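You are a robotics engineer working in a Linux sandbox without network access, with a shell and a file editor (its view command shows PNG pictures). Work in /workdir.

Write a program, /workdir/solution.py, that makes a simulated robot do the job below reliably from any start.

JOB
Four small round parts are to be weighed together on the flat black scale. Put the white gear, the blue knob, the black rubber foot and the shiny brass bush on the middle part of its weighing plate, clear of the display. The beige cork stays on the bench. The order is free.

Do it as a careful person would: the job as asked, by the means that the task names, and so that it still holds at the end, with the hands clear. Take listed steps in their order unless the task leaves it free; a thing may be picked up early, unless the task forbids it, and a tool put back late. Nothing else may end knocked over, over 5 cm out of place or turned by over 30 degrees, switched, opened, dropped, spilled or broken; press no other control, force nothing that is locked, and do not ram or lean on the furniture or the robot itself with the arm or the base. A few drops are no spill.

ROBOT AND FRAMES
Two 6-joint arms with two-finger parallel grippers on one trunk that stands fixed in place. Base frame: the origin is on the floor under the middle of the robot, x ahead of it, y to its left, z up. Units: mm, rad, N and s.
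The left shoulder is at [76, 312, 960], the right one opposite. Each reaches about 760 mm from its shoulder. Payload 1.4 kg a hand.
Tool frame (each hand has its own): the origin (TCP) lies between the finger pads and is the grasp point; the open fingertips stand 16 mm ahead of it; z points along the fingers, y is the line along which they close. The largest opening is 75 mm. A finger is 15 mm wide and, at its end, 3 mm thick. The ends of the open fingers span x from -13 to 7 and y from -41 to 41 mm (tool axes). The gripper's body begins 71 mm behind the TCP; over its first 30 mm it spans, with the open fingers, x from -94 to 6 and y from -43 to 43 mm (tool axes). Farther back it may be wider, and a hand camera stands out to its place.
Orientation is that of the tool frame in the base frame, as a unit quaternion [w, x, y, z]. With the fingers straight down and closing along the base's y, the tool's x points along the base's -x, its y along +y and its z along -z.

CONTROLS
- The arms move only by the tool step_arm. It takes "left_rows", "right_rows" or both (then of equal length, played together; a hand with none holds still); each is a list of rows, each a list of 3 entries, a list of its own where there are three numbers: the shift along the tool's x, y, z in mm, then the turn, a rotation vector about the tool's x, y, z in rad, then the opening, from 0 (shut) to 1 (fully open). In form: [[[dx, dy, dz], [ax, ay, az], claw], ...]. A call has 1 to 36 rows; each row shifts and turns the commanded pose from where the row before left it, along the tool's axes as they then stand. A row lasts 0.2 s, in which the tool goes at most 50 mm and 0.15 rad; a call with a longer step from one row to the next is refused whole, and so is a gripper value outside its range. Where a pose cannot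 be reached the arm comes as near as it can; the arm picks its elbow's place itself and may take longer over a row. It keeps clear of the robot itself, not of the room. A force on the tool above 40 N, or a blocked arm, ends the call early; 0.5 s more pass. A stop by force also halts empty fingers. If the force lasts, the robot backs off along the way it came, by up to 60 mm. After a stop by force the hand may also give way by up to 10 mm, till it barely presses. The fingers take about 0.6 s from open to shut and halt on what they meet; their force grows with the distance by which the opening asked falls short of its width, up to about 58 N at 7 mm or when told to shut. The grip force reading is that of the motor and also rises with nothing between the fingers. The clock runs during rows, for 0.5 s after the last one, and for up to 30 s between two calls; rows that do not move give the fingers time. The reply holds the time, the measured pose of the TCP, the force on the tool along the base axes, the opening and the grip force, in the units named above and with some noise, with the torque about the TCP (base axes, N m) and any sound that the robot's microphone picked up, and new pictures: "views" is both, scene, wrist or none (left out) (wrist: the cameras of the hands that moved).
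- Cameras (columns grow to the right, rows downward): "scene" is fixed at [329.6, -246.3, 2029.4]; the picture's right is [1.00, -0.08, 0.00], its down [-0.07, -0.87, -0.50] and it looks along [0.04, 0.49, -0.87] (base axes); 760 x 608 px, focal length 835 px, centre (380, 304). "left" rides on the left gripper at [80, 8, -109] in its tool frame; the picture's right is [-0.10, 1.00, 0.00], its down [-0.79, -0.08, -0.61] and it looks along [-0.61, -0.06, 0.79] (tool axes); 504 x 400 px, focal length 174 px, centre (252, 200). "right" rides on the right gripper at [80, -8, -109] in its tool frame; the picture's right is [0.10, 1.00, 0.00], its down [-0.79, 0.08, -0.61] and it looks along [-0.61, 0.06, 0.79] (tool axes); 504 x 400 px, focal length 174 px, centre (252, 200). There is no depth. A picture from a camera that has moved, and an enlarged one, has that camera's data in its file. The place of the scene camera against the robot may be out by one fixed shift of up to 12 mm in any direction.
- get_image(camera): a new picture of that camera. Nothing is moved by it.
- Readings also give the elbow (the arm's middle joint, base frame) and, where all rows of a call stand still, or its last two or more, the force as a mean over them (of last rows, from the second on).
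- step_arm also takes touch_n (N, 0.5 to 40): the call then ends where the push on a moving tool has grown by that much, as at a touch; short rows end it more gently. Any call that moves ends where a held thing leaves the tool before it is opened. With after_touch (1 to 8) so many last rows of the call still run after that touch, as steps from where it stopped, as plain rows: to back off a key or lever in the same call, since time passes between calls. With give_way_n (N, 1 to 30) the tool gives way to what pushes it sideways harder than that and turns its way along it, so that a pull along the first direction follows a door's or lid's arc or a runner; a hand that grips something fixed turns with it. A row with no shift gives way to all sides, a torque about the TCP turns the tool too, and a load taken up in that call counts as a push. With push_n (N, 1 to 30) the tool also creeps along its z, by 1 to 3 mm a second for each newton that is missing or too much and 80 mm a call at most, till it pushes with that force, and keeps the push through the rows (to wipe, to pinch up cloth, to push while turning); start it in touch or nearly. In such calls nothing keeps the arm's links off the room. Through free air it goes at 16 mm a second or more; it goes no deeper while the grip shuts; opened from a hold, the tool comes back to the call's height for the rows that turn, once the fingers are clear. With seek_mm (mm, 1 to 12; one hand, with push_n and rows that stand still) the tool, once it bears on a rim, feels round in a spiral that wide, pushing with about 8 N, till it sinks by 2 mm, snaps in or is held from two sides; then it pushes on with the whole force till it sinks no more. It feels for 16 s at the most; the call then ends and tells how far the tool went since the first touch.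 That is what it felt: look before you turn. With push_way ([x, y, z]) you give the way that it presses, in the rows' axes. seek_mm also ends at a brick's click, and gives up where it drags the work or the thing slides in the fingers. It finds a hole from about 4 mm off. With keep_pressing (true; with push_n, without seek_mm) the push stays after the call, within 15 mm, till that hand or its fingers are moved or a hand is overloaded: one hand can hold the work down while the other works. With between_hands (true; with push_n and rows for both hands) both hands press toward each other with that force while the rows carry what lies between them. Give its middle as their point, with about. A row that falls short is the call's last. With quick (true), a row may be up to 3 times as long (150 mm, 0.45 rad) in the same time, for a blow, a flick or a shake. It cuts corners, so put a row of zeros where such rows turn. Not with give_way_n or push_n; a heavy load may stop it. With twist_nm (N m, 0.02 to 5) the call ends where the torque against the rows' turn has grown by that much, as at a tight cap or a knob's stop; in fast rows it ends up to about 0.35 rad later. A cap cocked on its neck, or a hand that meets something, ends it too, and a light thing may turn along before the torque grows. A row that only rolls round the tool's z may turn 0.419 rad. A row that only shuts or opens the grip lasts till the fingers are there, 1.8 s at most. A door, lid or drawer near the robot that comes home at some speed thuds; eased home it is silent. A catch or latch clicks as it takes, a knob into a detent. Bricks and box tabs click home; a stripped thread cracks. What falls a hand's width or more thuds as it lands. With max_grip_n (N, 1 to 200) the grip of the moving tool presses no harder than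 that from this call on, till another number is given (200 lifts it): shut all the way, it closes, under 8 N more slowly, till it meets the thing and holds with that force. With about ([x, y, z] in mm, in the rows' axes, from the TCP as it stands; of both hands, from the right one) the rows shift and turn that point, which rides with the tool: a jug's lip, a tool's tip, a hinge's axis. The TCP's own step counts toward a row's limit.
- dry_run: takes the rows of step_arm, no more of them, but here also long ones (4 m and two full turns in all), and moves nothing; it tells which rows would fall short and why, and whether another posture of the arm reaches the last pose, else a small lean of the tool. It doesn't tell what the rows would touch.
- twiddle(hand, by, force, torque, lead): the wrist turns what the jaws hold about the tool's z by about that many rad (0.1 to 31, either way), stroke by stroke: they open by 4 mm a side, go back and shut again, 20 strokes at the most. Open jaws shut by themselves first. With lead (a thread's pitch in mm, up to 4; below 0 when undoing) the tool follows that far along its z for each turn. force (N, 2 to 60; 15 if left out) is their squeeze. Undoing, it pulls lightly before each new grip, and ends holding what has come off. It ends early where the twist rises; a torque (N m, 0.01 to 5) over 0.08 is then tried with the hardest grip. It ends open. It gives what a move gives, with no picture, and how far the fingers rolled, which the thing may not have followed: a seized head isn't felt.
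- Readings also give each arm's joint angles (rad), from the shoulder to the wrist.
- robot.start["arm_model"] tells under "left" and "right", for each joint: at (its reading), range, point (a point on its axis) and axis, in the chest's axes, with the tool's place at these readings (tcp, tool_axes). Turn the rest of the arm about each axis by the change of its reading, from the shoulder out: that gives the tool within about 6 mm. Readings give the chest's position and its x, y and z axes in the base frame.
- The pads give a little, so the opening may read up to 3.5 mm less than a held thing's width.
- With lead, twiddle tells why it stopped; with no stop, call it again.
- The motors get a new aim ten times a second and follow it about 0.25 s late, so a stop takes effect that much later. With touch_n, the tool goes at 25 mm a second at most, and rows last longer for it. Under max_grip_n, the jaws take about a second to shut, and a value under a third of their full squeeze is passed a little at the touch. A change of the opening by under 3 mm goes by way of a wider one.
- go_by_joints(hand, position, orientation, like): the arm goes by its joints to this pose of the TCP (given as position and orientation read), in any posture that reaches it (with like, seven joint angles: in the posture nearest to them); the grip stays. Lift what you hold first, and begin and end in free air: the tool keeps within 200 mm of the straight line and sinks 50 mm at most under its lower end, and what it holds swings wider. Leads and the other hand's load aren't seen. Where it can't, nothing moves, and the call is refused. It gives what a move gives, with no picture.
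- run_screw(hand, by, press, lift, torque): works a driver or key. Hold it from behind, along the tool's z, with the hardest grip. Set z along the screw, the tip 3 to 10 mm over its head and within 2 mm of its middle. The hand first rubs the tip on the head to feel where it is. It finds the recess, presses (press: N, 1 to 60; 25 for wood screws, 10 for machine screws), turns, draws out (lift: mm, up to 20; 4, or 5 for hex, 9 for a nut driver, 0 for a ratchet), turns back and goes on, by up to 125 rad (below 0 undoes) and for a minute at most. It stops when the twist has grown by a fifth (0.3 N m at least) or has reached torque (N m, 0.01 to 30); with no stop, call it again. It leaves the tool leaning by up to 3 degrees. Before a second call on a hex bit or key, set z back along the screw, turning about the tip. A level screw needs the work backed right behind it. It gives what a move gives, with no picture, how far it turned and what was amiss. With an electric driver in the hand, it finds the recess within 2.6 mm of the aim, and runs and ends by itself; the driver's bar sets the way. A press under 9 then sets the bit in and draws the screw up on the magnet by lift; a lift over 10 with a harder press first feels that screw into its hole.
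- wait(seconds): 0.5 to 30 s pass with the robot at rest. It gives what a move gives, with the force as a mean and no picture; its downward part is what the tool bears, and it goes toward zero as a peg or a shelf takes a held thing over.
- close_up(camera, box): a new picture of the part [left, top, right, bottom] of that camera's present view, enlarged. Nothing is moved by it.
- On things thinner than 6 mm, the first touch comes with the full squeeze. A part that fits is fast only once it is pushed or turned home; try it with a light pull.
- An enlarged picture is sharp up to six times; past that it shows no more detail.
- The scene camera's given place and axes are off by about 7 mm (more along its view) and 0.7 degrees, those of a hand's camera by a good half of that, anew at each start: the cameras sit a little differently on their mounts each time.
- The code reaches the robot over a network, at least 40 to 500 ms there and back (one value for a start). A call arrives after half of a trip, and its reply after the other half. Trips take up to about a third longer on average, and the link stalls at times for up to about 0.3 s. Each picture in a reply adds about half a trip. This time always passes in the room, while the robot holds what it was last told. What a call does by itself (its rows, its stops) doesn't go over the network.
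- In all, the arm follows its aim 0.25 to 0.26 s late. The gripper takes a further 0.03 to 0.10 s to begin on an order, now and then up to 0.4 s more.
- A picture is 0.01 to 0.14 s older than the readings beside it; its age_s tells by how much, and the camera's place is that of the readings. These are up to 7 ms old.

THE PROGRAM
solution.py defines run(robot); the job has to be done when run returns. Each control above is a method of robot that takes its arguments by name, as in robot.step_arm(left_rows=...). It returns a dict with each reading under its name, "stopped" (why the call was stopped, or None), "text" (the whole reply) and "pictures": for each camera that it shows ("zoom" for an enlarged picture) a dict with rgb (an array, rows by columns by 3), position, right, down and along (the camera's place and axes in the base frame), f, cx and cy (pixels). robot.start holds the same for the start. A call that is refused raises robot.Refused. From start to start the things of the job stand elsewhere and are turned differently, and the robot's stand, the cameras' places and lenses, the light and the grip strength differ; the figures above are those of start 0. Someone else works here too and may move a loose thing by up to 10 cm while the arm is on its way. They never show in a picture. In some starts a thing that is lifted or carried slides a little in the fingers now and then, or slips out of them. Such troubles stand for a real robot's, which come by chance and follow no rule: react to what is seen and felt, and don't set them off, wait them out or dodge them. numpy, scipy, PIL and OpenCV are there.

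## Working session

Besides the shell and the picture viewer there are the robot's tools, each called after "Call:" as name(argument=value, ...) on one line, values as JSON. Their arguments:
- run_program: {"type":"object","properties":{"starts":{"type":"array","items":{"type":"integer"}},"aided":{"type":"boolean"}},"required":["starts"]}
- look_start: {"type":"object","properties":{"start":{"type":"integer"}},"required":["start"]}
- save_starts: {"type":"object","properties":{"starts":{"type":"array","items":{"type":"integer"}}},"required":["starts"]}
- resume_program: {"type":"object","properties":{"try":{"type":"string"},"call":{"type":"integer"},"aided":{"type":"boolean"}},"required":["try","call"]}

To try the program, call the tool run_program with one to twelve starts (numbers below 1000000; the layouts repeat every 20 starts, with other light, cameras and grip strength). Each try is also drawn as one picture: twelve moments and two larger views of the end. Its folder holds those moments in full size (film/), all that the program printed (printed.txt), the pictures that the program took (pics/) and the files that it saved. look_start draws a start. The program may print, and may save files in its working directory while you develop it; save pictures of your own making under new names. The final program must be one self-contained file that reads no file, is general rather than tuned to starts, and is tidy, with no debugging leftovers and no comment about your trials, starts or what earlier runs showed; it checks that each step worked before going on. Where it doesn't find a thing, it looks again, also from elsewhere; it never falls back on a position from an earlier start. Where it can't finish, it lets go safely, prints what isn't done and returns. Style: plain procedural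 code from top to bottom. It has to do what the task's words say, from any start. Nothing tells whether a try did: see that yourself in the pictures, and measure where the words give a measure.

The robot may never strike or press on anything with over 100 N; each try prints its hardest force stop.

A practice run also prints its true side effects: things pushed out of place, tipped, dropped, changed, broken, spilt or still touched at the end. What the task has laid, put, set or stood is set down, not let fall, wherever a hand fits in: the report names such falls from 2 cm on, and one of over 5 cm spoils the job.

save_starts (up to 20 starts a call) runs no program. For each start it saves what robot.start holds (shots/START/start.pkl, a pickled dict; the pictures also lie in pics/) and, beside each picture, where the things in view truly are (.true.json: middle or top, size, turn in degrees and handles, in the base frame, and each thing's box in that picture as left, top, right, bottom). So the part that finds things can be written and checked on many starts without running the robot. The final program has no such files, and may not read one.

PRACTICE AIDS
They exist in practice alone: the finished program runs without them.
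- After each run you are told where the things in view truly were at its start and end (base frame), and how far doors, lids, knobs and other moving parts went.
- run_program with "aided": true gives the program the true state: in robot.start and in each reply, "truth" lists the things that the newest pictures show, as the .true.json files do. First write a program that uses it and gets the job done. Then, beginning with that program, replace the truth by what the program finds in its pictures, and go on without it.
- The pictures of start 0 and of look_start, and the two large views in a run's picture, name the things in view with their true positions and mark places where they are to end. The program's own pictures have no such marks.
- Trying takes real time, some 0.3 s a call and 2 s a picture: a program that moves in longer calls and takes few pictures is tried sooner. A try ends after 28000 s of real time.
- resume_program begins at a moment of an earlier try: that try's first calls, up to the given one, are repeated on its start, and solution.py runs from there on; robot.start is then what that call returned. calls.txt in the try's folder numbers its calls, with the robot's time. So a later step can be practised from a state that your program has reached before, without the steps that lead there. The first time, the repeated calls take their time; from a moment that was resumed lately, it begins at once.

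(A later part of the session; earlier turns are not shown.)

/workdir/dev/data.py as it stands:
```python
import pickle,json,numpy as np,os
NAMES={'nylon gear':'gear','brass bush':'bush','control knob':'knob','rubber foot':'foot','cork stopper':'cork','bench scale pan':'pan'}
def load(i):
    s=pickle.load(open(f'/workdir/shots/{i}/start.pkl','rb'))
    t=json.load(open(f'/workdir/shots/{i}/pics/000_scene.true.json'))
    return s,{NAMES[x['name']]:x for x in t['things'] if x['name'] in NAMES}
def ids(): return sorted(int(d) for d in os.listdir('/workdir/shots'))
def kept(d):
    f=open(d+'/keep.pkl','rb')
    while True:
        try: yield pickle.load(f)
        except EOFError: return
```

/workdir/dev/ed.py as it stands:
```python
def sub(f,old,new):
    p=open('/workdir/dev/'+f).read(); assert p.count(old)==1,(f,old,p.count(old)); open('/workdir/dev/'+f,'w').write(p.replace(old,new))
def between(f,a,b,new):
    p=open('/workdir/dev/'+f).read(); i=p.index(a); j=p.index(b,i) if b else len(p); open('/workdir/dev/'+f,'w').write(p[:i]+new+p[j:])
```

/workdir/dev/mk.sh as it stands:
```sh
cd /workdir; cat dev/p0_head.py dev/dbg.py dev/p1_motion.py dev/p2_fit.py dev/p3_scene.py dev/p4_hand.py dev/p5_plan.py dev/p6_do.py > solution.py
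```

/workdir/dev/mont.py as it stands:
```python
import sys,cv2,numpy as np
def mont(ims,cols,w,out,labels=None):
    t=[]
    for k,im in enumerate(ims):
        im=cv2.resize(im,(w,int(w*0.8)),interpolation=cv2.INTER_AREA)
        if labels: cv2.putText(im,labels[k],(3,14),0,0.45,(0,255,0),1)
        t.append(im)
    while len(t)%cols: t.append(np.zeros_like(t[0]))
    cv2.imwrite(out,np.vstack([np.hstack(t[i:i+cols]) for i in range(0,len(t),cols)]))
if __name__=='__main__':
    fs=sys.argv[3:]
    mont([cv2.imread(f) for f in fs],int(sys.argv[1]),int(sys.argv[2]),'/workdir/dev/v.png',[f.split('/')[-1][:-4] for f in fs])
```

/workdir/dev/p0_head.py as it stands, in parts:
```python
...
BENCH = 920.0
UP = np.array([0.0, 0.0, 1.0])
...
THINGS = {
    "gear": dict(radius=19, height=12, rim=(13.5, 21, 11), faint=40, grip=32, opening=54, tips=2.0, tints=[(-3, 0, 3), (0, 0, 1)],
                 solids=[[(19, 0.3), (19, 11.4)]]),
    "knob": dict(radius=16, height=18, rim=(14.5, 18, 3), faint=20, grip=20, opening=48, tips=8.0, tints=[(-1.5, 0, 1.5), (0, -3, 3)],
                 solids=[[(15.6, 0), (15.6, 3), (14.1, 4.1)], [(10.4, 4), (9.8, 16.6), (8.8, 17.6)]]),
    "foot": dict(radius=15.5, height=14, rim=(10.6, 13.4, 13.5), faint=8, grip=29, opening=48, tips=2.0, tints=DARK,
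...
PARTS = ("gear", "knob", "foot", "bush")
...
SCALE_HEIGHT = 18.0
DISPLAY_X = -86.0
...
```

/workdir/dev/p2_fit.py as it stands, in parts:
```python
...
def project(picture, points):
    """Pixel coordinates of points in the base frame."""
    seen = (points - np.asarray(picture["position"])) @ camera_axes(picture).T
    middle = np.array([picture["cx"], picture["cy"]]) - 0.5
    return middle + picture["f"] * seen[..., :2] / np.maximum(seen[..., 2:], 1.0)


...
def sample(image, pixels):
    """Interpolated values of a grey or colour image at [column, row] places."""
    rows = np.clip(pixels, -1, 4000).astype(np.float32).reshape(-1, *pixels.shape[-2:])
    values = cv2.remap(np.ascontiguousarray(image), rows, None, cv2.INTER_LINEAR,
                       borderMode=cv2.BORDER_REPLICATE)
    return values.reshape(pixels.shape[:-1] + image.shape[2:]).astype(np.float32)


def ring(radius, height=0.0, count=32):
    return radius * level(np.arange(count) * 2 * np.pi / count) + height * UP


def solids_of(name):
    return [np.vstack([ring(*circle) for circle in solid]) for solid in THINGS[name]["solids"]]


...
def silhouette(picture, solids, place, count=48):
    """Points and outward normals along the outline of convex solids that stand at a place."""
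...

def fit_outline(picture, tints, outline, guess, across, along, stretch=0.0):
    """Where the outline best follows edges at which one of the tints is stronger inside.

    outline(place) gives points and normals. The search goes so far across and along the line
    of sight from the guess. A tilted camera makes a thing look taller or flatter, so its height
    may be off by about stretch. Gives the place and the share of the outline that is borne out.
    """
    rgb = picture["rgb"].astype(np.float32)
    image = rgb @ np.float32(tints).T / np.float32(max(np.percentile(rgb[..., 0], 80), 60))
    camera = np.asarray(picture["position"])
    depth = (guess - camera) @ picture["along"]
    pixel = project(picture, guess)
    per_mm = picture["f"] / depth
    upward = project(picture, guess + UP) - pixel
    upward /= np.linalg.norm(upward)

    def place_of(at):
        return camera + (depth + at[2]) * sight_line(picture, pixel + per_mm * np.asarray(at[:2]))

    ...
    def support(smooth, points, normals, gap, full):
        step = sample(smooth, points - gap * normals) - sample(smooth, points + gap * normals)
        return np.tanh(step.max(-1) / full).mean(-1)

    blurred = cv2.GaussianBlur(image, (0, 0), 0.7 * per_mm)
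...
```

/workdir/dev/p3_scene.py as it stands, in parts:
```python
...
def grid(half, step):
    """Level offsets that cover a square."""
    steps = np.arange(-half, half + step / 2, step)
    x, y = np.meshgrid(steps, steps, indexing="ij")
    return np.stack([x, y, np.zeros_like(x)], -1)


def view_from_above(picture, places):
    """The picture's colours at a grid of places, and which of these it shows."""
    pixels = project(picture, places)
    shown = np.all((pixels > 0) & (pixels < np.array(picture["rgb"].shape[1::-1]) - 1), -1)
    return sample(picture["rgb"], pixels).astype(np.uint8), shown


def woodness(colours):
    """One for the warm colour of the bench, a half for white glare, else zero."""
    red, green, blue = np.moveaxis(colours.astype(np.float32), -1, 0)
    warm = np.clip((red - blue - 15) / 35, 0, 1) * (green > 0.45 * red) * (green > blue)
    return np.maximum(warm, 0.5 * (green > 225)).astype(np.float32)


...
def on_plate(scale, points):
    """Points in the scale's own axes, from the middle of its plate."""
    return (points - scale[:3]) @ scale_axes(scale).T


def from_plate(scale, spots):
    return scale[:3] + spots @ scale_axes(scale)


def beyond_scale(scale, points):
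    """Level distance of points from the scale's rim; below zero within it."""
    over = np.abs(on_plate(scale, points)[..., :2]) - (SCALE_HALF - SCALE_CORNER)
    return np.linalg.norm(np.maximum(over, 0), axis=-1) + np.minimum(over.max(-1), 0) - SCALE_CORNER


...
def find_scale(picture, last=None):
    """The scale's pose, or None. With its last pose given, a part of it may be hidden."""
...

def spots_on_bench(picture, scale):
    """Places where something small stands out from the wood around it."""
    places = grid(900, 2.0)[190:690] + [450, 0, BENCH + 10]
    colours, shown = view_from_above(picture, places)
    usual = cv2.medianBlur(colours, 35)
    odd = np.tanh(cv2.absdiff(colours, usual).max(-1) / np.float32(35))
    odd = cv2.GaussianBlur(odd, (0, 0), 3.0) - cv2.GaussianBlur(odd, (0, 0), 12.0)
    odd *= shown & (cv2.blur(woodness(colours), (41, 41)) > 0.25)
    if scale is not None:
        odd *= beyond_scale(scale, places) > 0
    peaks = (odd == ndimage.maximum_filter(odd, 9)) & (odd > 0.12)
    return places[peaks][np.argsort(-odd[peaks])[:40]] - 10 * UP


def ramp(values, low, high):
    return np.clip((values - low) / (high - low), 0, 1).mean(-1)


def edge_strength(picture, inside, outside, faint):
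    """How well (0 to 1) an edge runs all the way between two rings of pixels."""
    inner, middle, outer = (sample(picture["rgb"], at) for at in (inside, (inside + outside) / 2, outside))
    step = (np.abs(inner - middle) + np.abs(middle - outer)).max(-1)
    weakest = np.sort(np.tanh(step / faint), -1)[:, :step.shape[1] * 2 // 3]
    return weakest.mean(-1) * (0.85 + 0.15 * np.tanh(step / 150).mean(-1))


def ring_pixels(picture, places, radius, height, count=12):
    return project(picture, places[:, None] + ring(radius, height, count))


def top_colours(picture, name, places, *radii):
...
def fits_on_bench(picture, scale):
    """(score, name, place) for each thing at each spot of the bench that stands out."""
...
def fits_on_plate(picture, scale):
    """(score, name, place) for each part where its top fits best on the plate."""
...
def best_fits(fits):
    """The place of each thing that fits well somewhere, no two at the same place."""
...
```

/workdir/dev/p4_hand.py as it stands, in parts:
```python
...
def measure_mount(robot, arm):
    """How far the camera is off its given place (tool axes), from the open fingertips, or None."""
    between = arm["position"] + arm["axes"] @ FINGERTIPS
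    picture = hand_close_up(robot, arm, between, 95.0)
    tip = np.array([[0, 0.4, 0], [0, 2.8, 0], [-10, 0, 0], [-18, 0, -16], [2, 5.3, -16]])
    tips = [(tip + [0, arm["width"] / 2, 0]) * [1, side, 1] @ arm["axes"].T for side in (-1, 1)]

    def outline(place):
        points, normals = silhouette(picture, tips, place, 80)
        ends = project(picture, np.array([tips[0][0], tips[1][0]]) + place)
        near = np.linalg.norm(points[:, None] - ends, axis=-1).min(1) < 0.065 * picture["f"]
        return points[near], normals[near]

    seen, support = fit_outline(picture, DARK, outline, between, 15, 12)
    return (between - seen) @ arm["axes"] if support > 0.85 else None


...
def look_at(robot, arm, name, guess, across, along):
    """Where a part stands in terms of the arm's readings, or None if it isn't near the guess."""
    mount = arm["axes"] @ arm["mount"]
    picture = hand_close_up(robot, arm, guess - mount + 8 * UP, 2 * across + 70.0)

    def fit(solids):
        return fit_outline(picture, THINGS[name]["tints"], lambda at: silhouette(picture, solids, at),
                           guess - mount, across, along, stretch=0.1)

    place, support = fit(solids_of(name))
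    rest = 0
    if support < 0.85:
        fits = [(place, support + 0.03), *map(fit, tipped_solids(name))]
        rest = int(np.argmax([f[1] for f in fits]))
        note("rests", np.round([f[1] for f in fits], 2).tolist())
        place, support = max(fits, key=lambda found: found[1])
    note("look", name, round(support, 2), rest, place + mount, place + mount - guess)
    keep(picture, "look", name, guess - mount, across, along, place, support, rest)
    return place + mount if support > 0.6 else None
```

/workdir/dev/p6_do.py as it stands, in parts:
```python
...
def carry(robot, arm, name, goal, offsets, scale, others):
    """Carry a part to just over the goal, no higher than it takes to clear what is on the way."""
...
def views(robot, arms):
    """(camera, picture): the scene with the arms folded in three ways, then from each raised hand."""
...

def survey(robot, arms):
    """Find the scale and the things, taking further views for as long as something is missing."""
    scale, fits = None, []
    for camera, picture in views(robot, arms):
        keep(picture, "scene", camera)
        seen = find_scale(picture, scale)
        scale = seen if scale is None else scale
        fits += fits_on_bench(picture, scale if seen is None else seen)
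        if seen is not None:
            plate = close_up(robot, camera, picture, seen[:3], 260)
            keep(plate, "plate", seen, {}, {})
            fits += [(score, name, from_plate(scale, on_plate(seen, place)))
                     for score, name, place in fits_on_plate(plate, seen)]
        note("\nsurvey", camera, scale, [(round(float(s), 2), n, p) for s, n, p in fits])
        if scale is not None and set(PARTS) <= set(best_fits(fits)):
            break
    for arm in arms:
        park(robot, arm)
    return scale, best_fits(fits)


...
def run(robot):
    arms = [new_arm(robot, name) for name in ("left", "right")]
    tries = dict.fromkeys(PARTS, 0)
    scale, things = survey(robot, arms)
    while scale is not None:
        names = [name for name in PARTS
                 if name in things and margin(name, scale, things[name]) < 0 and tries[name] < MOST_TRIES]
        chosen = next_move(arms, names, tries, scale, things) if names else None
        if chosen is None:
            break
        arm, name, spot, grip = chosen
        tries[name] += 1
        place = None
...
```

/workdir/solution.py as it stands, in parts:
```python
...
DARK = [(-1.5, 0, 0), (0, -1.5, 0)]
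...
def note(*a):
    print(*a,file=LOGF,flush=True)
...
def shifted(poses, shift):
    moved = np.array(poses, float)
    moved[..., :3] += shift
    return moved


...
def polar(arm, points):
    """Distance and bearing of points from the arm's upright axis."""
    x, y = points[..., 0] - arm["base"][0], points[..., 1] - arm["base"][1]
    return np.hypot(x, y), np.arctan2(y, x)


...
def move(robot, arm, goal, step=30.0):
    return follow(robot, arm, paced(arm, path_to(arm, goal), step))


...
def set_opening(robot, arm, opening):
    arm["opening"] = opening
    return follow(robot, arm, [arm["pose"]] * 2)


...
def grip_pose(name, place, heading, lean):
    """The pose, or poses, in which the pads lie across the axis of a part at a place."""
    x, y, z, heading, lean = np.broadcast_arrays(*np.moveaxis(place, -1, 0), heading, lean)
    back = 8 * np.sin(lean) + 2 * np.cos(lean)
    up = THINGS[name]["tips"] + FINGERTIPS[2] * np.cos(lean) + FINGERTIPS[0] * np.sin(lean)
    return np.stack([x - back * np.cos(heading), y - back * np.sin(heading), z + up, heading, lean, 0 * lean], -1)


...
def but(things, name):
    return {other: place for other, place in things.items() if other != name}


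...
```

Call:
run_program(starts=[1,7,8,6,10,4], aided=true)

```text
start 1: the program ran to its end; ended at 217 s after 86 calls; force stops 0; side effects: part was dropped, not set down; brass bush was let fall 3 cm into its place; control knob was let fall 4 cm into its place; picture: runs/021_start1/film.png
truly, at the start (base frame, mm): nylon gear middle [395.0, 205.0, 926.0], turned -90.0 degrees; bench scale pan top [578.0, -18.0, 938.0], turned -90.0 degrees; brass bush middle [429.0, -183.0, 929.0], turned 174.0 degrees; control knob middle [613.0, 119.0, 929.0], turned -153.0 degrees; rubber foot middle [492.0, 149.0, 927.0], turned 23.0 degrees; bench scale tare button middle [474.0, -73.0, 939.0], slid to -0.0 (shut 0.0, open 2.0); bench scale middle [560.0, -18.0, 929.0], turned -90.0 degrees
truly, at the end (base frame, mm): nylon gear middle [456.0, 205.0, 936.0], turned -175.0 degrees; bench scale pan top [578.0, -18.0, 938.0], turned -90.0 degrees; brass bush middle [484.0, -136.0, 929.0], turned -137.0 degrees; control knob middle [618.0, 88.0, 929.0], turned -75.0 degrees; rubber foot middle [464.0, 226.0, 933.0], turned -86.0 degrees; bench scale tare button middle [474.0, -73.0, 939.0], slid to -0.0 (shut 0.0, open 2.0); cork stopper middle [600.0, -198.0, 931.0], turned -90.0 degrees; bench scale middle [560.0, -18.0, 929.0], turned -90.0 degrees
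truly, parts that move: bench scale tare button slides from 0 (shut) to 2 (open) mm: -0 at the start, -0 to -0 on the way, -0 at the end

start 7: the program ran to its end; ended at 209 s after 82 calls; force stops 0; side effects: rubber foot was let fall 3 cm into its place; picture: runs/021_start7/film.png
truly, at the start (base frame, mm): nylon gear middle [410.0, 244.0, 926.0], turned -121.0 degrees; bench scale pan top [578.0, 8.0, 938.0], turned -90.0 degrees; brass bush middle [376.0, 110.0, 929.0], turned -72.0 degrees; control knob middle [650.0, 272.0, 929.0], turned -59.0 degrees; rubber foot middle [452.0, 139.0, 927.0], turned -1.0 degrees; printer start button middle [310.0, 646.0, 967.0], slid to -0.0 (shut 0.0, open 3.0); printer door middle [186.0, 643.0, 1170.0], turned to 0.0 degrees (shut 0.0, open 115.0); bench scale tare button middle [474.0, -47.0, 939.0], slid to -0.0 (shut 0.0, open 2.0); bench scale middle [560.0, 8.0, 929.0], turned -90.0 degrees; printer heater dial middle [50.0, 641.0, 956.0], turned to 0.0 degrees (shut 0.0, open 90.0)
truly, at the end (base frame, mm): nylon gear middle [537.0, 297.0, 936.0], turned 24.0 degrees; bench scale pan top [578.0, 8.0, 938.0], turned -90.0 degrees; brass bush middle [403.0, 151.0, 929.0], turned 167.0 degrees; control knob middle [676.0, 253.0, 929.0], turned -12.0 degrees; rubber foot middle [439.0, 199.0, 933.0], turned 157.0 degrees; bench scale tare button middle [474.0, -47.0, 939.0], slid to -0.0 (shut 0.0, open 2.0); printer start button middle [310.0, 646.0, 967.0], slid to -0.0 (shut 0.0, open 3.0); printer door middle [186.0, 643.0, 1170.0], turned to 0.0 degrees (shut 0.0, open 115.0); cork stopper middle [600.0, -172.0, 931.0], turned -90.0 degrees; printer heater dial middle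 [50.0, 641.0, 956.0], turned to 0.0 degrees (shut 0.0, open 90.0); bench scale middle [560.0, 8.0, 929.0], turned -90.0 degrees
truly, parts that move: printer start button slides from 0 (shut) to 3 (open) mm: -0 at the start, -0 to -0 on the way, -0 at the end; printer door turns from 0 (shut) to 115 (open) degrees: 0 at the start, 0 to 0 on the way, 0 at the end; bench scale tare button slides from 0 (shut) to 2 (open) mm: -0 at the start, -0 to -0 on the way, -0 at the end; printer heater dial turns from 0 (shut) to 90 (open) degrees: 0 at the start, 0 to 0 on the way, 0 at the end

start 8: the program ran to its end; ended at 203 s after 94 calls; force stops 0; side effects: none; picture: runs/021_start8/film.png
truly, at the start (base frame, mm): nylon gear middle [526.0, 256.0, 926.0], turned -103.0 degrees; bench scale pan top [578.0, -50.0, 938.0], turned -90.0 degrees; brass bush middle [513.0, -162.0, 929.0], turned -81.0 degrees; control knob middle [636.0, 269.0, 929.0], turned 178.0 degrees; rubber foot middle [519.0, 126.0, 927.0], turned -26.0 degrees; bench scale tare button middle [474.0, -105.0, 939.0], slid to -0.0 (shut 0.0, open 2.0); cork stopper middle [600.0, -230.0, 931.0], turned -90.0 degrees; bench scale middle [560.0, -50.0, 929.0], turned -90.0 degrees
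truly, at the end (base frame, mm): nylon gear middle [548.0, 233.0, 926.0], turned -52.0 degrees; bench scale pan top [578.0, -50.0, 938.0], turned -90.0 degrees; brass bush middle [524.0, -180.0, 929.0], turned -180.0 degrees; control knob middle [705.0, 140.0, 932.0], turned -14.0 degrees; rubber foot middle [539.0, 94.0, 927.0], turned 107.0 degrees; bench scale tare button middle [474.0, -105.0, 939.0], slid to -0.0 (shut 0.0, open 2.0); cork stopper middle [600.0, -230.0, 931.0], turned -90.0 degrees; bench scale middle [560.0, -50.0, 929.0], turned -90.0 degrees
truly, parts that move: bench scale tare button slides from 0 (shut) to 2 (open) mm: -0 at the start, -0 to -0 on the way, -0 at the end; front case latch turns from 0 (shut) to 80 (open) degrees: 0 at the start, 0 to 0 on the way, 0 at the end
The right arm stopped early: out of reach
The right arm stopped early: out of reach

start 6: the program ran to its end; ended at 123 s after 53 calls; force stops 0; side effects: none; picture: runs/021_start6/film.png
truly, at the start (base frame, mm): nylon gear middle [526.0, 377.0, 926.0], turned -169.0 degrees; bench scale pan top [530.0, 130.0, 938.0], turned -90.0 degrees; brass bush middle [348.0, 139.0, 929.0], turned -6.0 degrees; control knob middle [590.0, 333.0, 929.0], turned -129.0 degrees; rubber foot middle [396.0, 284.0, 927.0], turned 95.0 degrees; printer heater dial middle [50.0, 641.0, 956.0], turned to 0.0 degrees (shut 0.0, open 90.0); printer door middle [186.0, 643.0, 1170.0], turned to 0.0 degrees (shut 0.0, open 115.0); printer start button middle [310.0, 646.0, 967.0], slid to -0.0 (shut 0.0, open 3.0); build plate middle [180.0, 851.0, 1018.0], slid to -0.0 (shut 0.0, open 200.0); filament printer middle [219.0, 840.0, 1171.0], turned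 0.0 degrees
truly, at the end (base frame, mm): nylon gear middle [526.0, 377.0, 926.0], turned -169.0 degrees; bench scale pan top [530.0, 130.0, 938.0], turned -90.0 degrees; brass bush middle [518.0, 76.0, 947.0], turned 99.0 degrees; control knob middle [590.0, 333.0, 929.0], turned -129.0 degrees; rubber foot middle [601.0, 143.0, 945.0], turned -57.0 degrees; bench scale tare button middle [426.0, 75.0, 939.0], slid to -0.0 (shut 0.0, open 2.0); bench scale middle [512.0, 130.0, 929.0], turned -90.0 degrees; printer start button middle [310.0, 646.0, 967.0], slid to -0.0 (shut 0.0, open 3.0); printer door middle [186.0, 643.0, 1170.0], turned to 0.0 degrees (shut 0.0, open 115.0); printer heater dial middle [50.0, 641.0, 956.0], turned to 0.0 degrees (shut 0.0, open 90.0); cork stopper middle [552.0, -50.0, 931.0], turned -90.0 degrees
truly, parts that move: printer heater dial turns from 0 (shut) to 90 (open) degrees: 0 at the start, 0 to 0 on the way, 0 at the end; printer door turns from 0 (shut) to 115 (open) degrees: 0 at the start, 0 to 0 on the way, 0 at the end; printer start button slides from 0 (shut) to 3 (open) mm: -0 at the start, -0 to -0 on the way, -0 at the end; build plate slides from 0 (shut) to 200 (open) mm: -0 at the start, -0 to -0 on the way, -0 at the end; bench scale tare button slides from 0 (shut) to 2 (open) mm: -0 at the start, -0 to -0 on the way, -0 at the end
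The knob isn't where it was seen.

start 10: the program ran to its end; ended at 209 s after 91 calls; force stops 0; side effects: none; picture: runs/021_start10/film.png
truly, at the start (base frame, mm): nylon gear middle [382.0, 384.0, 926.0], turned -129.0 degrees; bench scale pan top [578.0, 209.0, 938.0], turned -90.0 degrees; brass bush middle [379.0, 136.0, 929.0], turned -111.0 degrees; control knob middle [624.0, 362.0, 929.0], turned -40.0 degrees; rubber foot middle [348.0, 300.0, 927.0], turned 15.0 degrees; bench scale tare button middle [474.0, 154.0, 939.0], slid to -0.0 (shut 0.0, open 2.0); bench scale middle [560.0, 209.0, 929.0], turned -90.0 degrees; printer start button middle [310.0, 646.0, 967.0], slid to -0.0 (shut 0.0, open 3.0); printer door middle [186.0, 643.0, 1170.0], turned to 0.0 degrees (shut 0.0, open 115.0); cork stopper middle [600.0, 29.0, 931.0], turned -90.0 degrees
truly, at the end (base frame, mm): nylon gear middle [592.0, 221.0, 944.0], turned -48.0 degrees; bench scale pan top [578.0, 209.0, 938.0], turned -90.0 degrees; brass bush middle [565.0, 175.0, 947.0], turned 17.0 degrees; control knob middle [657.0, 151.0, 947.0], turned 77.0 degrees; rubber foot middle [640.0, 221.0, 945.0], turned 122.0 degrees; bench scale tare button middle [474.0, 154.0, 939.0], slid to -0.0 (shut 0.0, open 2.0); bench scale middle [560.0, 209.0, 929.0], turned -90.0 degrees; printer start button middle [310.0, 646.0, 967.0], slid to -0.0 (shut 0.0, open 3.0); printer door middle [186.0, 643.0, 1170.0], turned to 0.0 degrees (shut 0.0, open 115.0)
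truly, parts that move: bench scale tare button slides from 0 (shut) to 2 (open) mm: -0 at the start, -0 to -0 on the way, -0 at the end; printer start button slides from 0 (shut) to 3 (open) mm: -0 at the start, -0 to -0 on the way, -0 at the end; printer door turns from 0 (shut) to 115 (open) degrees: 0 at the start, 0 to 0 on the way, 0 at the end

start 4: the program ran to its end; ended at 223 s after 83 calls; force stops 0; side effects: control knob was let fall 3 cm into its place; picture: runs/021_start4/film.png
truly, at the start (base frame, mm): nylon gear middle [402.0, 457.0, 926.0], turned 1.0 degrees; bench scale pan top [609.0, 230.0, 938.0], turned -90.0 degrees; brass bush middle [375.0, 102.0, 929.0], turned 145.0 degrees; control knob middle [634.0, 387.0, 929.0], turned -78.0 degrees; rubber foot middle [568.0, 369.0, 927.0], turned -93.0 degrees; printer door middle [186.0, 743.0, 1170.0], turned to 0.0 degrees (shut 0.0, open 115.0); printer start button middle [310.0, 746.0, 967.0], slid to -0.0 (shut 0.0, open 3.0); build plate middle [180.0, 951.0, 1018.0], slid to -0.0 (shut 0.0, open 200.0); filament printer middle [219.0, 940.0, 1171.0], turned 0.0 degrees
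truly, at the end (base frame, mm): nylon gear middle [615.0, 250.0, 944.0], turned 59.0 degrees; bench scale pan top [609.0, 230.0, 938.0], turned -90.0 degrees; brass bush middle [754.0, 235.0, 929.0], turned -174.0 degrees; control knob middle [670.0, 171.0, 947.0], turned -7.0 degrees; rubber foot middle [586.0, 238.0, 945.0], turned -40.0 degrees; bench scale tare button middle [505.0, 175.0, 939.0], slid to -0.0 (shut 0.0, open 2.0); bench scale middle [591.0, 230.0, 929.0], turned -90.0 degrees
truly, parts that move: printer door turns from 0 (shut) to 115 (open) degrees: 0 at the start, 0 to 0 on the way, 0 at the end; printer start button slides from 0 (shut) to 3 (open) mm: -0 at the start, -0 to -0 on the way, -0 at the end; build plate slides from 0 (shut) to 200 (open) mm: -0 at the start, -0 to -0 on the way, -0 at the end; bench scale tare button slides from 0 (shut) to 2 (open) mm: -0 at the start, -0 to -0 on the way, -0 at the end
```

```bash
cd /workdir && cut -c1-200 runs/021_start6/log.txt | head -14; python3 - <<'E'
import sys,glob,os; sys.path.insert(0,'/workdir/dev'); sys.path.insert(0,'/workdir'); os.chdir('/tmp')
import cv2,numpy as np, solution as S
from data import kept
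from mont import mont
ims=[];lab=[]
for s in (1,7,8,6,10,4):
    K={k[1]:k for k in kept(f'/workdir/runs/021_start{s}')}
    if s in (1,7,8):
        pic=K['after'][0]; c=S.project(pic,np.array([540,50,920.])).astype(int); x0=max(c[0]-200,0); y0=max(c[1]-180,0)
        im=pic['rgb'][y0:y0+360,x0:x0+450]; im=cv2.resize(im,(900,720),interpolation=cv2.INTER_CUBIC)
    else: im=K['afterplate'][0]['rgb']
    ims.append(cv2.cvtColor(im,cv2.COLOR_RGB2BGR)); lab.append(str(s))
mont(ims,3,500,'/workdir/dev/v.png',lab)
E
```

```text
survey scene [511.1 120.9 938.   -0. ] [(0.95, 'cork', array([550., -60., 920.])), (0.9, 'knob', array([591., 324., 920.])), (0.97, 'foot', array([394.5, 275.5, 920. ])), (0.83, 'gear', array([527., 3
rests [0.8799999952316284, 0.8500000238418579, 0.7900000214576721, 0.6000000238418579, 0.46000000834465027, 0.8999999761581421, 0.7900000214576721, 0.6000000238418579, 0.46000000834465027, 0.899999976
look gear 0.9 9 [626.8 330.2 889.9] [ 99.8 -36.8 -40.1]
rests [0.12999999523162842, 0.07999999821186066, 0.05000000074505806, 0.03999999910593033, 0.03999999910593033, 0.05000000074505806, 0.07000000029802322, 0.05000000074505806, 0.05000000074505806, 0.03
look knob 0.13 0 [713.7 347.8 822.8] [ 22.9  60.6 -67.1]
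look foot 0.97 0 [401.2 281.3 926.9] [ 6.7  5.8 -3.1]
take foot 0.28 [-4.2 35.   0. ]
look foot 0.96 0 [399.2 283.8 926.6] [-2.   2.4 -0.3]
look foot 0.95 0 [398.7 284.  926.5] [-0.5  0.2 -0.1]
at grip [-0.6 -0.2  0.8]
width 29.3
look bush 0.97 0 [350.2 130.9 927.5] [ 0.  -7.6  0.9]
take bush 0.11 [-30.7  30.    0. ]
```

View /workdir/dev/v.png

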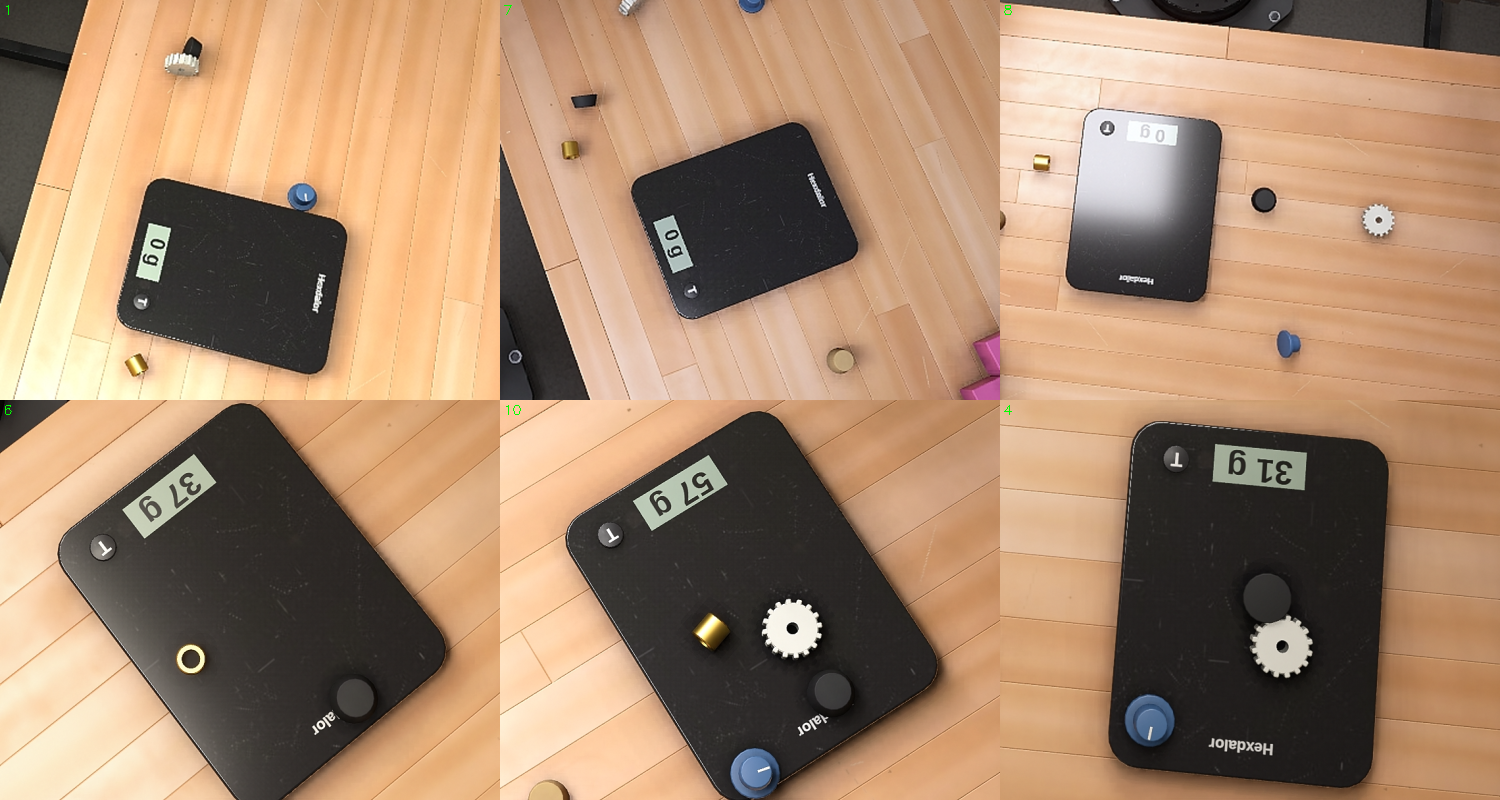

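```bash
cd /workdir && cat > dev/tcol.py <<'E'
import sys,glob,os; sys.path.insert(0,'/workdir/dev'); sys.path.insert(0,'/workdir'); os.chdir('/tmp')
import cv2,numpy as np, solution as S, pickle
from data import kept
D={}
def inner(pic,name,place,so=None):
    p,n=S.silhouette(pic,so or S.solids_of(name),place); c=p.mean(0)
    return S.sample(pic['rgb'],np.vstack([c+k*(p-c) for k in (0.4,0.75)])), S.sample(pic['rgb'],c+1.5*(p-c))
for d in sorted(glob.glob('/workdir/runs/01[678]_*')):
    for k in kept(d):
        if k[1]=='look' and k[7]>0.8:
            i,o=inner(k[0],k[2],k[6]); D.setdefault(('hand',k[2]),[]).append(i); D.setdefault(('hand','wood'),[]).append(o)
        if k[1]=='plate' and '018' in d: last=k
    if '018' in d:
        for s,n,p in S.fits_on_plate(last[0],last[2]):
            i,o=inner(last[0],n,p); D.setdefault(('plate',n),[]).append(i); D.setdefault(('plate','bg'),[]).append(o)
pickle.dump(D,open('/tmp/col.pkl','wb'))
np.set_printoptions(precision=2)
for key in sorted(D):
    f=np.array([[np.median((c[:,0]-c[:,2])/(c[:,0]+c[:,2]+20)),np.median(c[:,1]),np.median((c[:,1]-c[:,2])/(c[:,1]+c[:,2]+20))] for c in D[key]])
    print(key,len(f),'rb',np.percentile(f[:,0],[0,50,100]),'g',np.percentile(f[:,1],[0,50,100]),'gb',np.percentile(f[:,2],[0,50,100]))
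E
sh dev/mk.sh; python3 dev/tcol.py
```

```text
('hand', 'bush') 63 rb [0.61 0.66 0.7 ] g [ 40.5  75.  102. ] gb [0.47 0.5  0.54]
('hand', 'foot') 62 rb [-0.03  0.05  0.11] g [15. 24. 43.] gb [-0.02  0.01  0.04]
('hand', 'gear') 86 rb [-0.02  0.04  0.1 ] g [ 86.  147.5 209.5] gb [0.   0.03 0.06]
('hand', 'knob') 151 rb [-0.39 -0.31 -0.15] g [38. 67. 98.] gb [-0.19 -0.16 -0.11]
('hand', 'wood') 362 rb [0.21 0.28 0.35] g [ 69. 128. 174.] gb [0.11 0.15 0.19]
('plate', 'bg') 48 rb [-0.09  0.02  0.1 ] g [ 24.    34.25 192.  ] gb [-0.05 -0.01  0.03]
('plate', 'bush') 12 rb [0.08 0.4  0.5 ] g [ 30.    39.25 160.  ] gb [0.07 0.32 0.37]
('plate', 'foot') 12 rb [-0.1   0.01  0.09] g [45.  63.5 81. ] gb [-0.04  0.    0.04]
('plate', 'gear') 12 rb [-0.05  0.01  0.1 ] g [206. 247. 255.] gb [-0.    0.01  0.05]
('plate', 'knob') 12 rb [-0.38 -0.27 -0.2 ] g [ 92.  130.5 152. ] gb [-0.18 -0.14 -0.11]
```

```bash
cd /workdir && python3 - <<'E'
import sys; sys.path.insert(0,'dev')
from ed import *
between('p3_scene.py','def ramp(','def edge_strength','''def share(values, low, high):
    return ramp(values, low, high).mean(-1)


''')
p=open('dev/p3_scene.py').read()
i=p.index('def edge_strength'); p=p[:i]+p[i:].replace('ramp(','share(')
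p=p.replace('share(face.std(-1, keepdims=True), 10, 4)','ramp(face.std(-1), 10, 4)')
p+='''def stray_fits(picture, first, scale, things):
    """(score, name, place) for each missing part, by where its colour has turned up since the first picture.

    This finds a part that has fallen over.
    """
    places = bench_grid()
    places = places + SCALE_HEIGHT * (beyond_scale(scale, places) < 0)[..., None] * UP
    (now, shown), (before, _) = view_from_above(picture, places), view_from_above(first, places)
    change = cv2.absdiff(cv2.blur(now, (3, 3)), cv2.blur(before, (3, 3))).max(-1)
    new = ramp(change.astype(np.float32), 5, 12) * shown
    new *= (np.abs(on_plate(scale, places)[..., :2] - [DISPLAY_X, 0]) > [12, 30]).any(-1)
    for name, place in things.items():
        new *= np.linalg.norm((places - place)[..., :2], axis=-1) > THINGS[name]["radius"] + 6
    fits = []
    for name in set(PARTS) - set(things):
        scores = cv2.GaussianBlur(new * colour_match(name, now), (0, 0), THINGS[name]["radius"] / 4)
        fits.append((scores.max(), name, places.reshape(-1, 3)[scores.argmax()] - 10 * UP))
    return [fit for fit in fits if fit[0] > STRAY]
STRAY=0.0


'''
open('dev/p3_scene.py','w').write(p)
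sub('p3_scene.py','''def spots_on_bench(picture, scale):
    """Places where something small stands out from the wood around it."""
    places = grid(900, 2.0)[190:690] + [450, 0, BENCH + 10]
''','''def bench_grid():
    """Places 2 mm apart and 10 mm over the bench, wherever an arm might reach."""
    return grid(900, 2.0)[190:690] + [450, 0, BENCH + 10]


def spots_on_bench(picture, scale):
    """Places where something small stands out from the wood around it."""
    places = bench_grid()
''')
sub('p2_fit.py','def ring(','''def ramp(values, low, high):
    return np.clip((values - low) / (high - low), 0, 1)


def colour_match(name, colours):
    """How well (0 to 1) each colour fits the named part."""
    red, green, blue = np.moveaxis(colours.astype(np.float32), -1, 0)
    warmth = (red - blue) / (red + blue + 20)
    if name == "bush":
        return ramp((green - blue) / (green + blue + 20), 0.2, 0.3)
    if name == "knob":
        return ramp(warmth, -0.08, -0.14)
    return ramp(np.abs(warmth), 0.2, 0.13) * (ramp(green, 45, 80) if name == "gear" else ramp(green, 110, 80))


def ring(''')
E
sh dev/mk.sh; cat > dev/tstray.py <<'E'
import sys,glob,os; sys.path.insert(0,'/workdir/dev'); sys.path.insert(0,'/workdir'); os.chdir('/tmp')
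import cv2,numpy as np, solution as S
from data import kept
S.STRAY=0
for s in (1,7,8,6,10,4):
    L=list(kept(f'/workdir/runs/021_start{s}')); K={k[1]:k for k in L}
    pic=K['after'][0]; tr=K['after'][2]; sc=S.find_scale(pic); off=S.from_plate(sc,np.array([18,0,0]))-tr['pan']
    F=S.fits_on_bench(pic,sc)+S.fits_on_plate(K['afterplate'][0],sc); T=S.best_fits(F)
    e=lambda n,p: '%.0f'%np.linalg.norm((p-off-tr[n])[:2]) if n in tr else '?'
    print(s,{n:e(n,p) for n,p in T.items()},[(n,'%.2f'%x,e(n,p)) for x,n,p in S.stray_fits(pic,L[0][0],sc,T)])
for d in sorted(glob.glob('/workdir/runs/018_*')):
    L=list(kept(d)); K={k[1]:k for k in L}; sc=K['plate'][2]
    T=S.best_fits(S.fits_on_plate(K['plate'][0],sc))
    for n in S.PARTS: S.THINGS['x'+n]=S.THINGS[n]
    print(d[-3:],[(n,'%.2f'%x,S.on_plate(sc,p)[:2].round()) for x,n,p in sorted(S.stray_fits(K['scene'][0],L[0][0],sc,{'x'+n:p for n,p in T.items()}),key=lambda f:f[1]) if x>0.1])
E
python3 dev/tstray.py
```

```text
1 {'cork': '1', 'knob': '2', 'bush': '4', 'foot': '2'} [('gear', '0.82', '388')]
7 {'knob': '1', 'cork': '3'} [('foot', '0.76', '456'), ('gear', '0.69', '4'), ('bush', '0.90', '2')]
8 {'foot': '1', 'gear': '3', 'cork': '2', 'knob': '2', 'bush': '7'} []
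6 {'bush': '0', 'cork': '1', 'knob': '1', 'foot': '1', 'gear': '2'} []
10 {'gear': '2', 'cork': '?', 'knob': '3', 'foot': '3'} [('bush', '0.73', '4')]
4 {'gear': '1', 'knob': '2', 'cork': '?'} [('foot', '0.79', '4'), ('bush', '0.74', '6')]
100 [('foot', '0.95', array([-298.,   30.])), ('gear', '0.28', array([-282.,   30.]))]
101 [('bush', '0.16', array([-226.,  484.])), ('foot', '0.95', array([-260., -222.])), ('gear', '0.75', array([-320., -225.]))]
102 [('bush', '0.31', array([-237.,  445.])), ('foot', '0.90', array([-254.,  291.])), ('gear', '0.82', array([-212., -154.]))]
103 [('bush', '0.22', array([-520.,  308.])), ('foot', '0.78', array([-376.,  112.])), ('gear', '0.69', array([-392.,  128.]))]
104 [('bush', '0.12', array([-611.,  309.])), ('foot', '0.97', array([-382.,   76.])), ('gear', '0.66', array([-667.,  285.]))]
105 [('bush', '0.20', array([-506.,  339.])), ('foot', '0.87', array([-330.,   80.])), ('gear', '0.40', array([-396.,   76.]))]
106 [('bush', '0.71', array([-312.,  376.])), ('foot', '0.91', array([-334.,  292.])), ('gear', '0.68', array([-341.,  202.]))]
107 [('foot', '0.95', array([-261., -299.])), ('gear', '0.89', array([-180.,  101.])), ('knob', '0.30', array([-361., -473.]))]
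108 [('bush', '0.25', array([-284.,  487.])), ('foot', '0.92', array([-368., -229.])), ('gear', '0.92', array([ -40., -108.]))]
109 [('bush', '0.39', array([-334.,  474.])), ('foot', '0.90', array([-404.,  325.])), ('gear', '0.87', array([-101., -141.]))]
110 [('bush', '0.21', array([-462.,  354.])), ('foot', '0.93', array([-297.,  110.])), ('gear', '0.55', array([-351.,  122.]))]
111 [('bush', '0.30', array([-217.,  486.])), ('foot', '0.76', array([-273.,  366.])), ('gear', '0.62', array([-361., -358.]))]
```

```bash
cd /workdir && python3 - <<'E'
import sys; sys.path.insert(0,'dev')
from ed import *
sub('p3_scene.py','''    places = places + SCALE_HEIGHT * (beyond_scale(scale, places) < 0)[..., None] * UP
''','''    off_scale = beyond_scale(scale, places)
    places = places + SCALE_HEIGHT * (off_scale < 0)[..., None] * UP
''')
sub('p3_scene.py','''    for name, place in things.items():
        new *= np.linalg.norm((places - place)[..., :2], axis=-1) > THINGS[name]["radius"] + 6
    fits = []
''','''    ground = (woodness(now) > 0.3) | (off_scale < 6)
    for name, place in things.items():
        taken = np.linalg.norm((places - place)[..., :2], axis=-1) < THINGS[name]["radius"] + 6
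        new, ground = new * ~taken, ground | taken
    around = np.abs(np.linalg.norm(grid(40, 2.0), axis=-1) - 33) < 5
    alone = ramp(cv2.filter2D(ground.astype(np.float32), -1, around / around.sum()), 0.75, 0.92)
    fits = []
''')
sub('p3_scene.py','scores = cv2.GaussianBlur(new * colour','scores = alone * cv2.GaussianBlur(new * colour')
E
sh dev/mk.sh; python3 dev/tstray.py
```

```text
1 {'cork': '1', 'knob': '2', 'bush': '4', 'foot': '2'} [('gear', '0.82', '388')]
7 {'knob': '1', 'cork': '3'} [('bush', '0.90', '2'), ('gear', '0.69', '4'), ('foot', '0.53', '1')]
8 {'foot': '1', 'gear': '3', 'cork': '2', 'knob': '2', 'bush': '7'} []
6 {'bush': '0', 'cork': '1', 'knob': '1', 'foot': '1', 'gear': '2'} []
10 {'gear': '2', 'cork': '?', 'knob': '3', 'foot': '3'} [('bush', '0.73', '4')]
4 {'gear': '1', 'knob': '2', 'cork': '?'} [('bush', '0.74', '6'), ('foot', '0.79', '4')]
100 [('foot', '0.13', array([ 78., -27.]))]
101 [('foot', '0.12', array([-438.,  464.])), ('gear', '0.62', array([-126., -166.]))]
102 [('foot', '0.10', array([ 60., -28.])), ('gear', '0.65', array([-202., -154.]))]
103 [('foot', '0.22', array([44., 23.])), ('gear', '0.11', array([-73.,   7.]))]
104 [('foot', '0.17', array([-6., 28.])), ('gear', '0.64', array([-206., -129.]))]
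105 [('foot', '0.18', array([  1., -39.])), ('gear', '0.12', array([-180., -169.]))]
106 [('bush', '0.11', array([-154.,  319.])), ('foot', '0.40', array([37., 19.])), ('gear', '0.19', array([-133.,   10.]))]
107 [('foot', '0.11', array([ 60., -22.])), ('gear', '0.89', array([-180.,  101.]))]
108 [('foot', '0.14', array([ 76., -37.])), ('gear', '0.92', array([ -40., -108.]))]
109 [('bush', '0.12', array([-318.,  478.])), ('gear', '0.87', array([-101., -141.]))]
110 [('bush', '0.15', array([-554.,  349.])), ('foot', '0.13', array([ 87., -25.])), ('gear', '0.45', array([-174.,  -76.]))]
111 [('bush', '0.13', array([-203.,  334.])), ('gear', '0.10', array([-101.,  -12.]))]
```

```bash
cd /workdir && python3 - <<'E'
import sys,os; sys.path.insert(0,'/workdir/dev')
import cv2,numpy as np
from data import kept
from mont import mont
ims=[]
for s in (108,107):
    L=[k for k in kept(f'/workdir/runs/018_start{s}') if k[1]=='scene']
    a,b=L[0][0]['rgb'],L[-1][0]['rgb']
    print([int(k[0]['rgb'].mean()) for k in L])
    ims+=[cv2.cvtColor(x,cv2.COLOR_RGB2BGR) for x in (a,b,np.clip(cv2.absdiff(a,b)*6.,0,255).astype(np.uint8))]
mont(ims,3,500,'/workdir/dev/v.png')
E
```

```text
[139, 139, 139, 139, 139]
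[126, 126, 126, 126, 126, 126, 126]
```

View /workdir/dev/v.png

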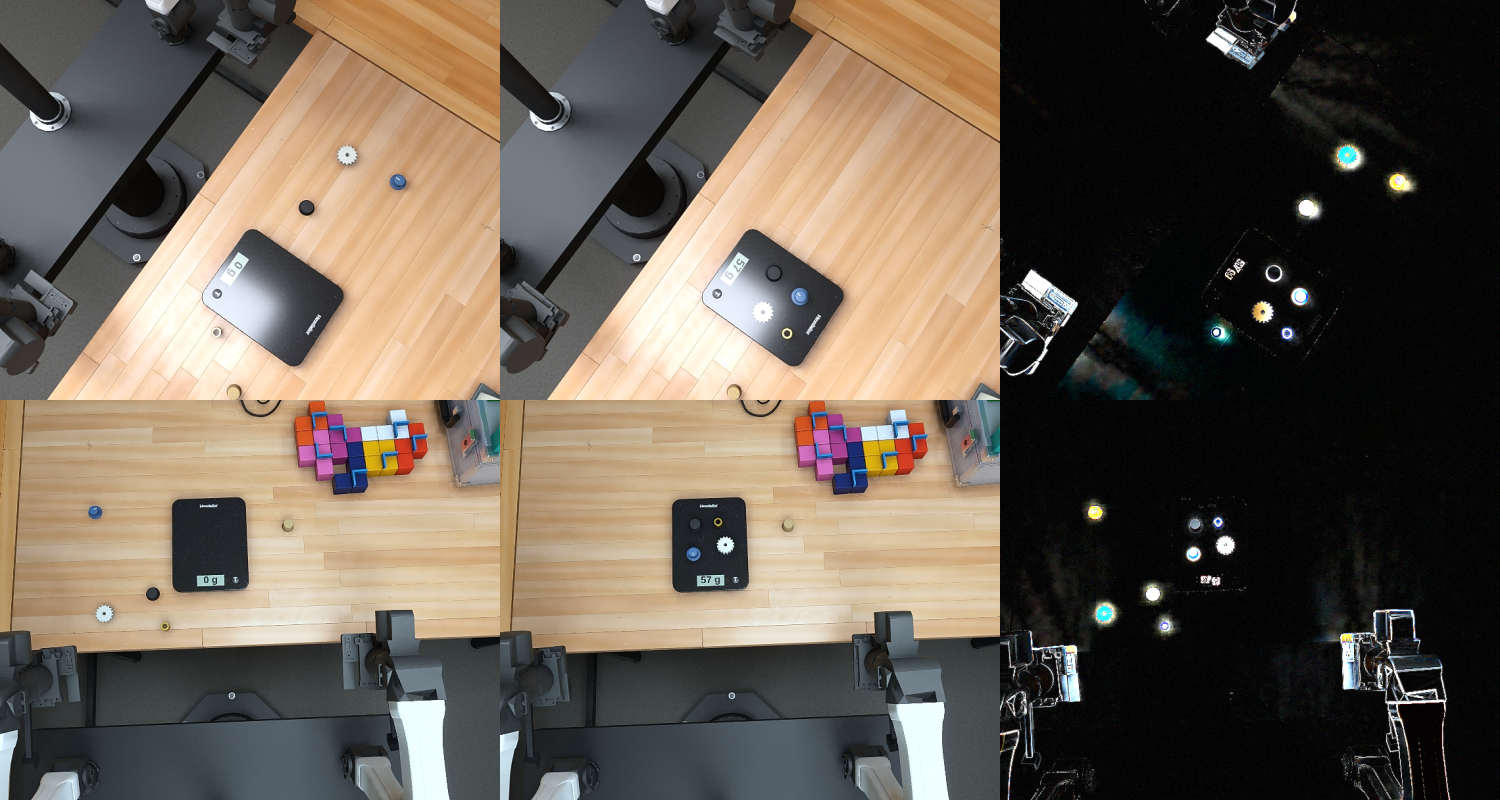

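```bash
cd /workdir && python3 - <<'E'
import sys; sys.path.insert(0,'dev')
from ed import *
between('p3_scene.py','    change = cv2.absdiff(cv2.blur(now','    new *= (np.abs(on_plate','''    contrast = np.minimum(*(cv2.absdiff(cv2.blur(now, (3, 3)), usual).max(-1)
                            for usual in (cv2.blur(before, (3, 3)), cv2.medianBlur(now, 35))))
    new = ramp(contrast / (now.max(-1) + 20.0), 0.05, 0.12) * shown
''')
E
sh dev/mk.sh; python3 dev/tstray.py
```

```text
1 {'cork': '1', 'knob': '2', 'bush': '4', 'foot': '2'} [('gear', '0.47', '9')]
7 {'knob': '1', 'cork': '3'} [('foot', '0.53', '1'), ('gear', '0.68', '4'), ('bush', '0.90', '2')]
8 {'foot': '1', 'gear': '3', 'cork': '2', 'knob': '2', 'bush': '7'} []
6 {'bush': '0', 'cork': '1', 'knob': '1', 'foot': '1', 'gear': '2'} []
10 {'gear': '2', 'cork': '?', 'knob': '3', 'foot': '3'} [('bush', '0.73', '4')]
4 {'gear': '1', 'knob': '2', 'cork': '?'} [('foot', '0.87', '4'), ('bush', '0.73', '6')]
100 [('foot', '0.31', array([ 82., -29.]))]
101 [('foot', '0.34', array([-440.,  464.]))]
102 [('foot', '0.13', array([ 60., -26.])), ('gear', '0.12', array([-178.,  142.]))]
103 [('foot', '0.31', array([42., 27.]))]
104 [('foot', '0.32', array([ 92., -28.]))]
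105 [('foot', '0.32', array([  1., -43.]))]
106 [('foot', '0.41', array([35., 19.]))]
107 [('foot', '0.15', array([ 60., -22.])), ('gear', '0.21', array([-182.,  103.]))]
108 [('foot', '0.16', array([ 78., -37.]))]
109 [('foot', '0.19', array([73., 22.]))]
110 [('foot', '0.29', array([ 87., -31.])), ('gear', '0.12', array([-174.,  -76.]))]
111 [('foot', '0.21', array([75., 18.]))]
```

```bash
cd /workdir && python3 - <<'E'
import sys; sys.path.insert(0,'dev')
from ed import *
sub('p3_scene.py','STRAY]\nSTRAY=0.0\n','0.43]\n')
sub('p2_fit.py','def fit_outline(picture, tints, outline, guess, across, along, stretch=0.0):','def fit_outline(picture, name, outline, guess, across, along):')
between('p2_fit.py','    """Where the outline best','    camera = np.asarray(picture["position"])\n    depth','''    """Where the outline of a part, or of the fingers, best follows the edges in the picture.

    outline(place) gives points and normals. The search goes so far across and along the line
    of sight from the guess. Gives the place and the share of the outline that is borne out.
    """
    rgb = picture["rgb"].astype(np.float32)
    if name in PARTS:
        # A tilted camera makes a part look taller or flatter, so its range comes from its width.
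        tints, match, stretch = THINGS[name]["tints"], colour_match(name, rgb), 0.1
    else:
        tints, match, stretch = DARK, np.ones_like(rgb[..., 0]), 0.0
    image = rgb @ np.float32(tints).T / np.float32(max(np.percentile(rgb[..., 0], 80), 60))
''')
sub('p2_fit.py','''        return np.tanh(step.max(-1) / full).mean(-1)
''','''        within = sample(match, 0.6 * points + 0.4 * points.mean(-2, keepdims=True))
        return np.tanh(step.max(-1) / full).mean(-1) * ramp(within.mean(-1), 0.2, 0.55)
''')
sub('p4_hand.py','fit_outline(picture, DARK, outline','fit_outline(picture, "fingers", outline')
sub('p4_hand.py','''fit_outline(picture, THINGS[name]["tints"], lambda at: silhouette(picture, solids, at),
                           guess - mount, across, along, stretch=0.1)''','''fit_outline(picture, name, lambda at: silhouette(picture, solids, at), guess - mount, across, along)''')
sub('p4_hand.py','np.round([f[1] for f in fits], 2).tolist()','*["%.2f" % f[1] for f in fits]')
sub('p6_do.py','def survey(robot, arms):','def survey(robot, arms, first):')
sub('p6_do.py','''        note("\\nsurvey"''','''            if camera == "scene" and not set(PARTS) <= set(best_fits(fits)):
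                fits += stray_fits(picture, first, scale, best_fits(fits))
        note("\\nsurvey"''')
sub('p6_do.py','''    scale, things = survey(robot, arms)
    while''','''    _, first = next(views(robot, arms))
    scale, things = survey(robot, arms, first)
    while''')
sub('p6_do.py','''        scale, things = survey(robot, arms)
''','''        scale, things = survey(robot, arms, first)
''')
E
cat > dev/x_recover.py <<'E'

_put = put_on_scale
DROPPED = set()
def put_on_scale(robot, arm, name, taken, spot, scale, things):
    if name in DROPPED: return _put(robot, arm, name, taken, spot, scale, things)
    DROPPED.add(name)
    rng = np.random.default_rng(int(abs(robot.start['left_position'][0]*10))+len(DROPPED))
    if rng.random() < 0.6:
        at = from_plate(scale, spot + [*rng.uniform(-25, 25, 2), 0])
        g = shifted(grip_pose(name, at, polar(arm, at)[1], taken[4]), arm['offset'])
        carry(robot, arm, name, g, (arm['offset'],)*2, scale, but(things, name))
    else:
        move(robot, arm, shifted(arm['pose'], 25*UP), 8)
    p = shifted(arm['pose'], 10*UP); p[5] = -1.5; p[4] = np.radians(45)
    move(robot, arm, p)
    p[4] = np.radians(65); p[5] = -rng.uniform(1.3, 1.8); p[2] -= 18
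    move(robot, arm, p)
    set_opening(robot, arm, 60)
    print('staged drop of', name)
    note('STAGED', name)
E
sh dev/mk.sh; cat dev/x_recover.py >> solution.py
```

```text
(no output)
```

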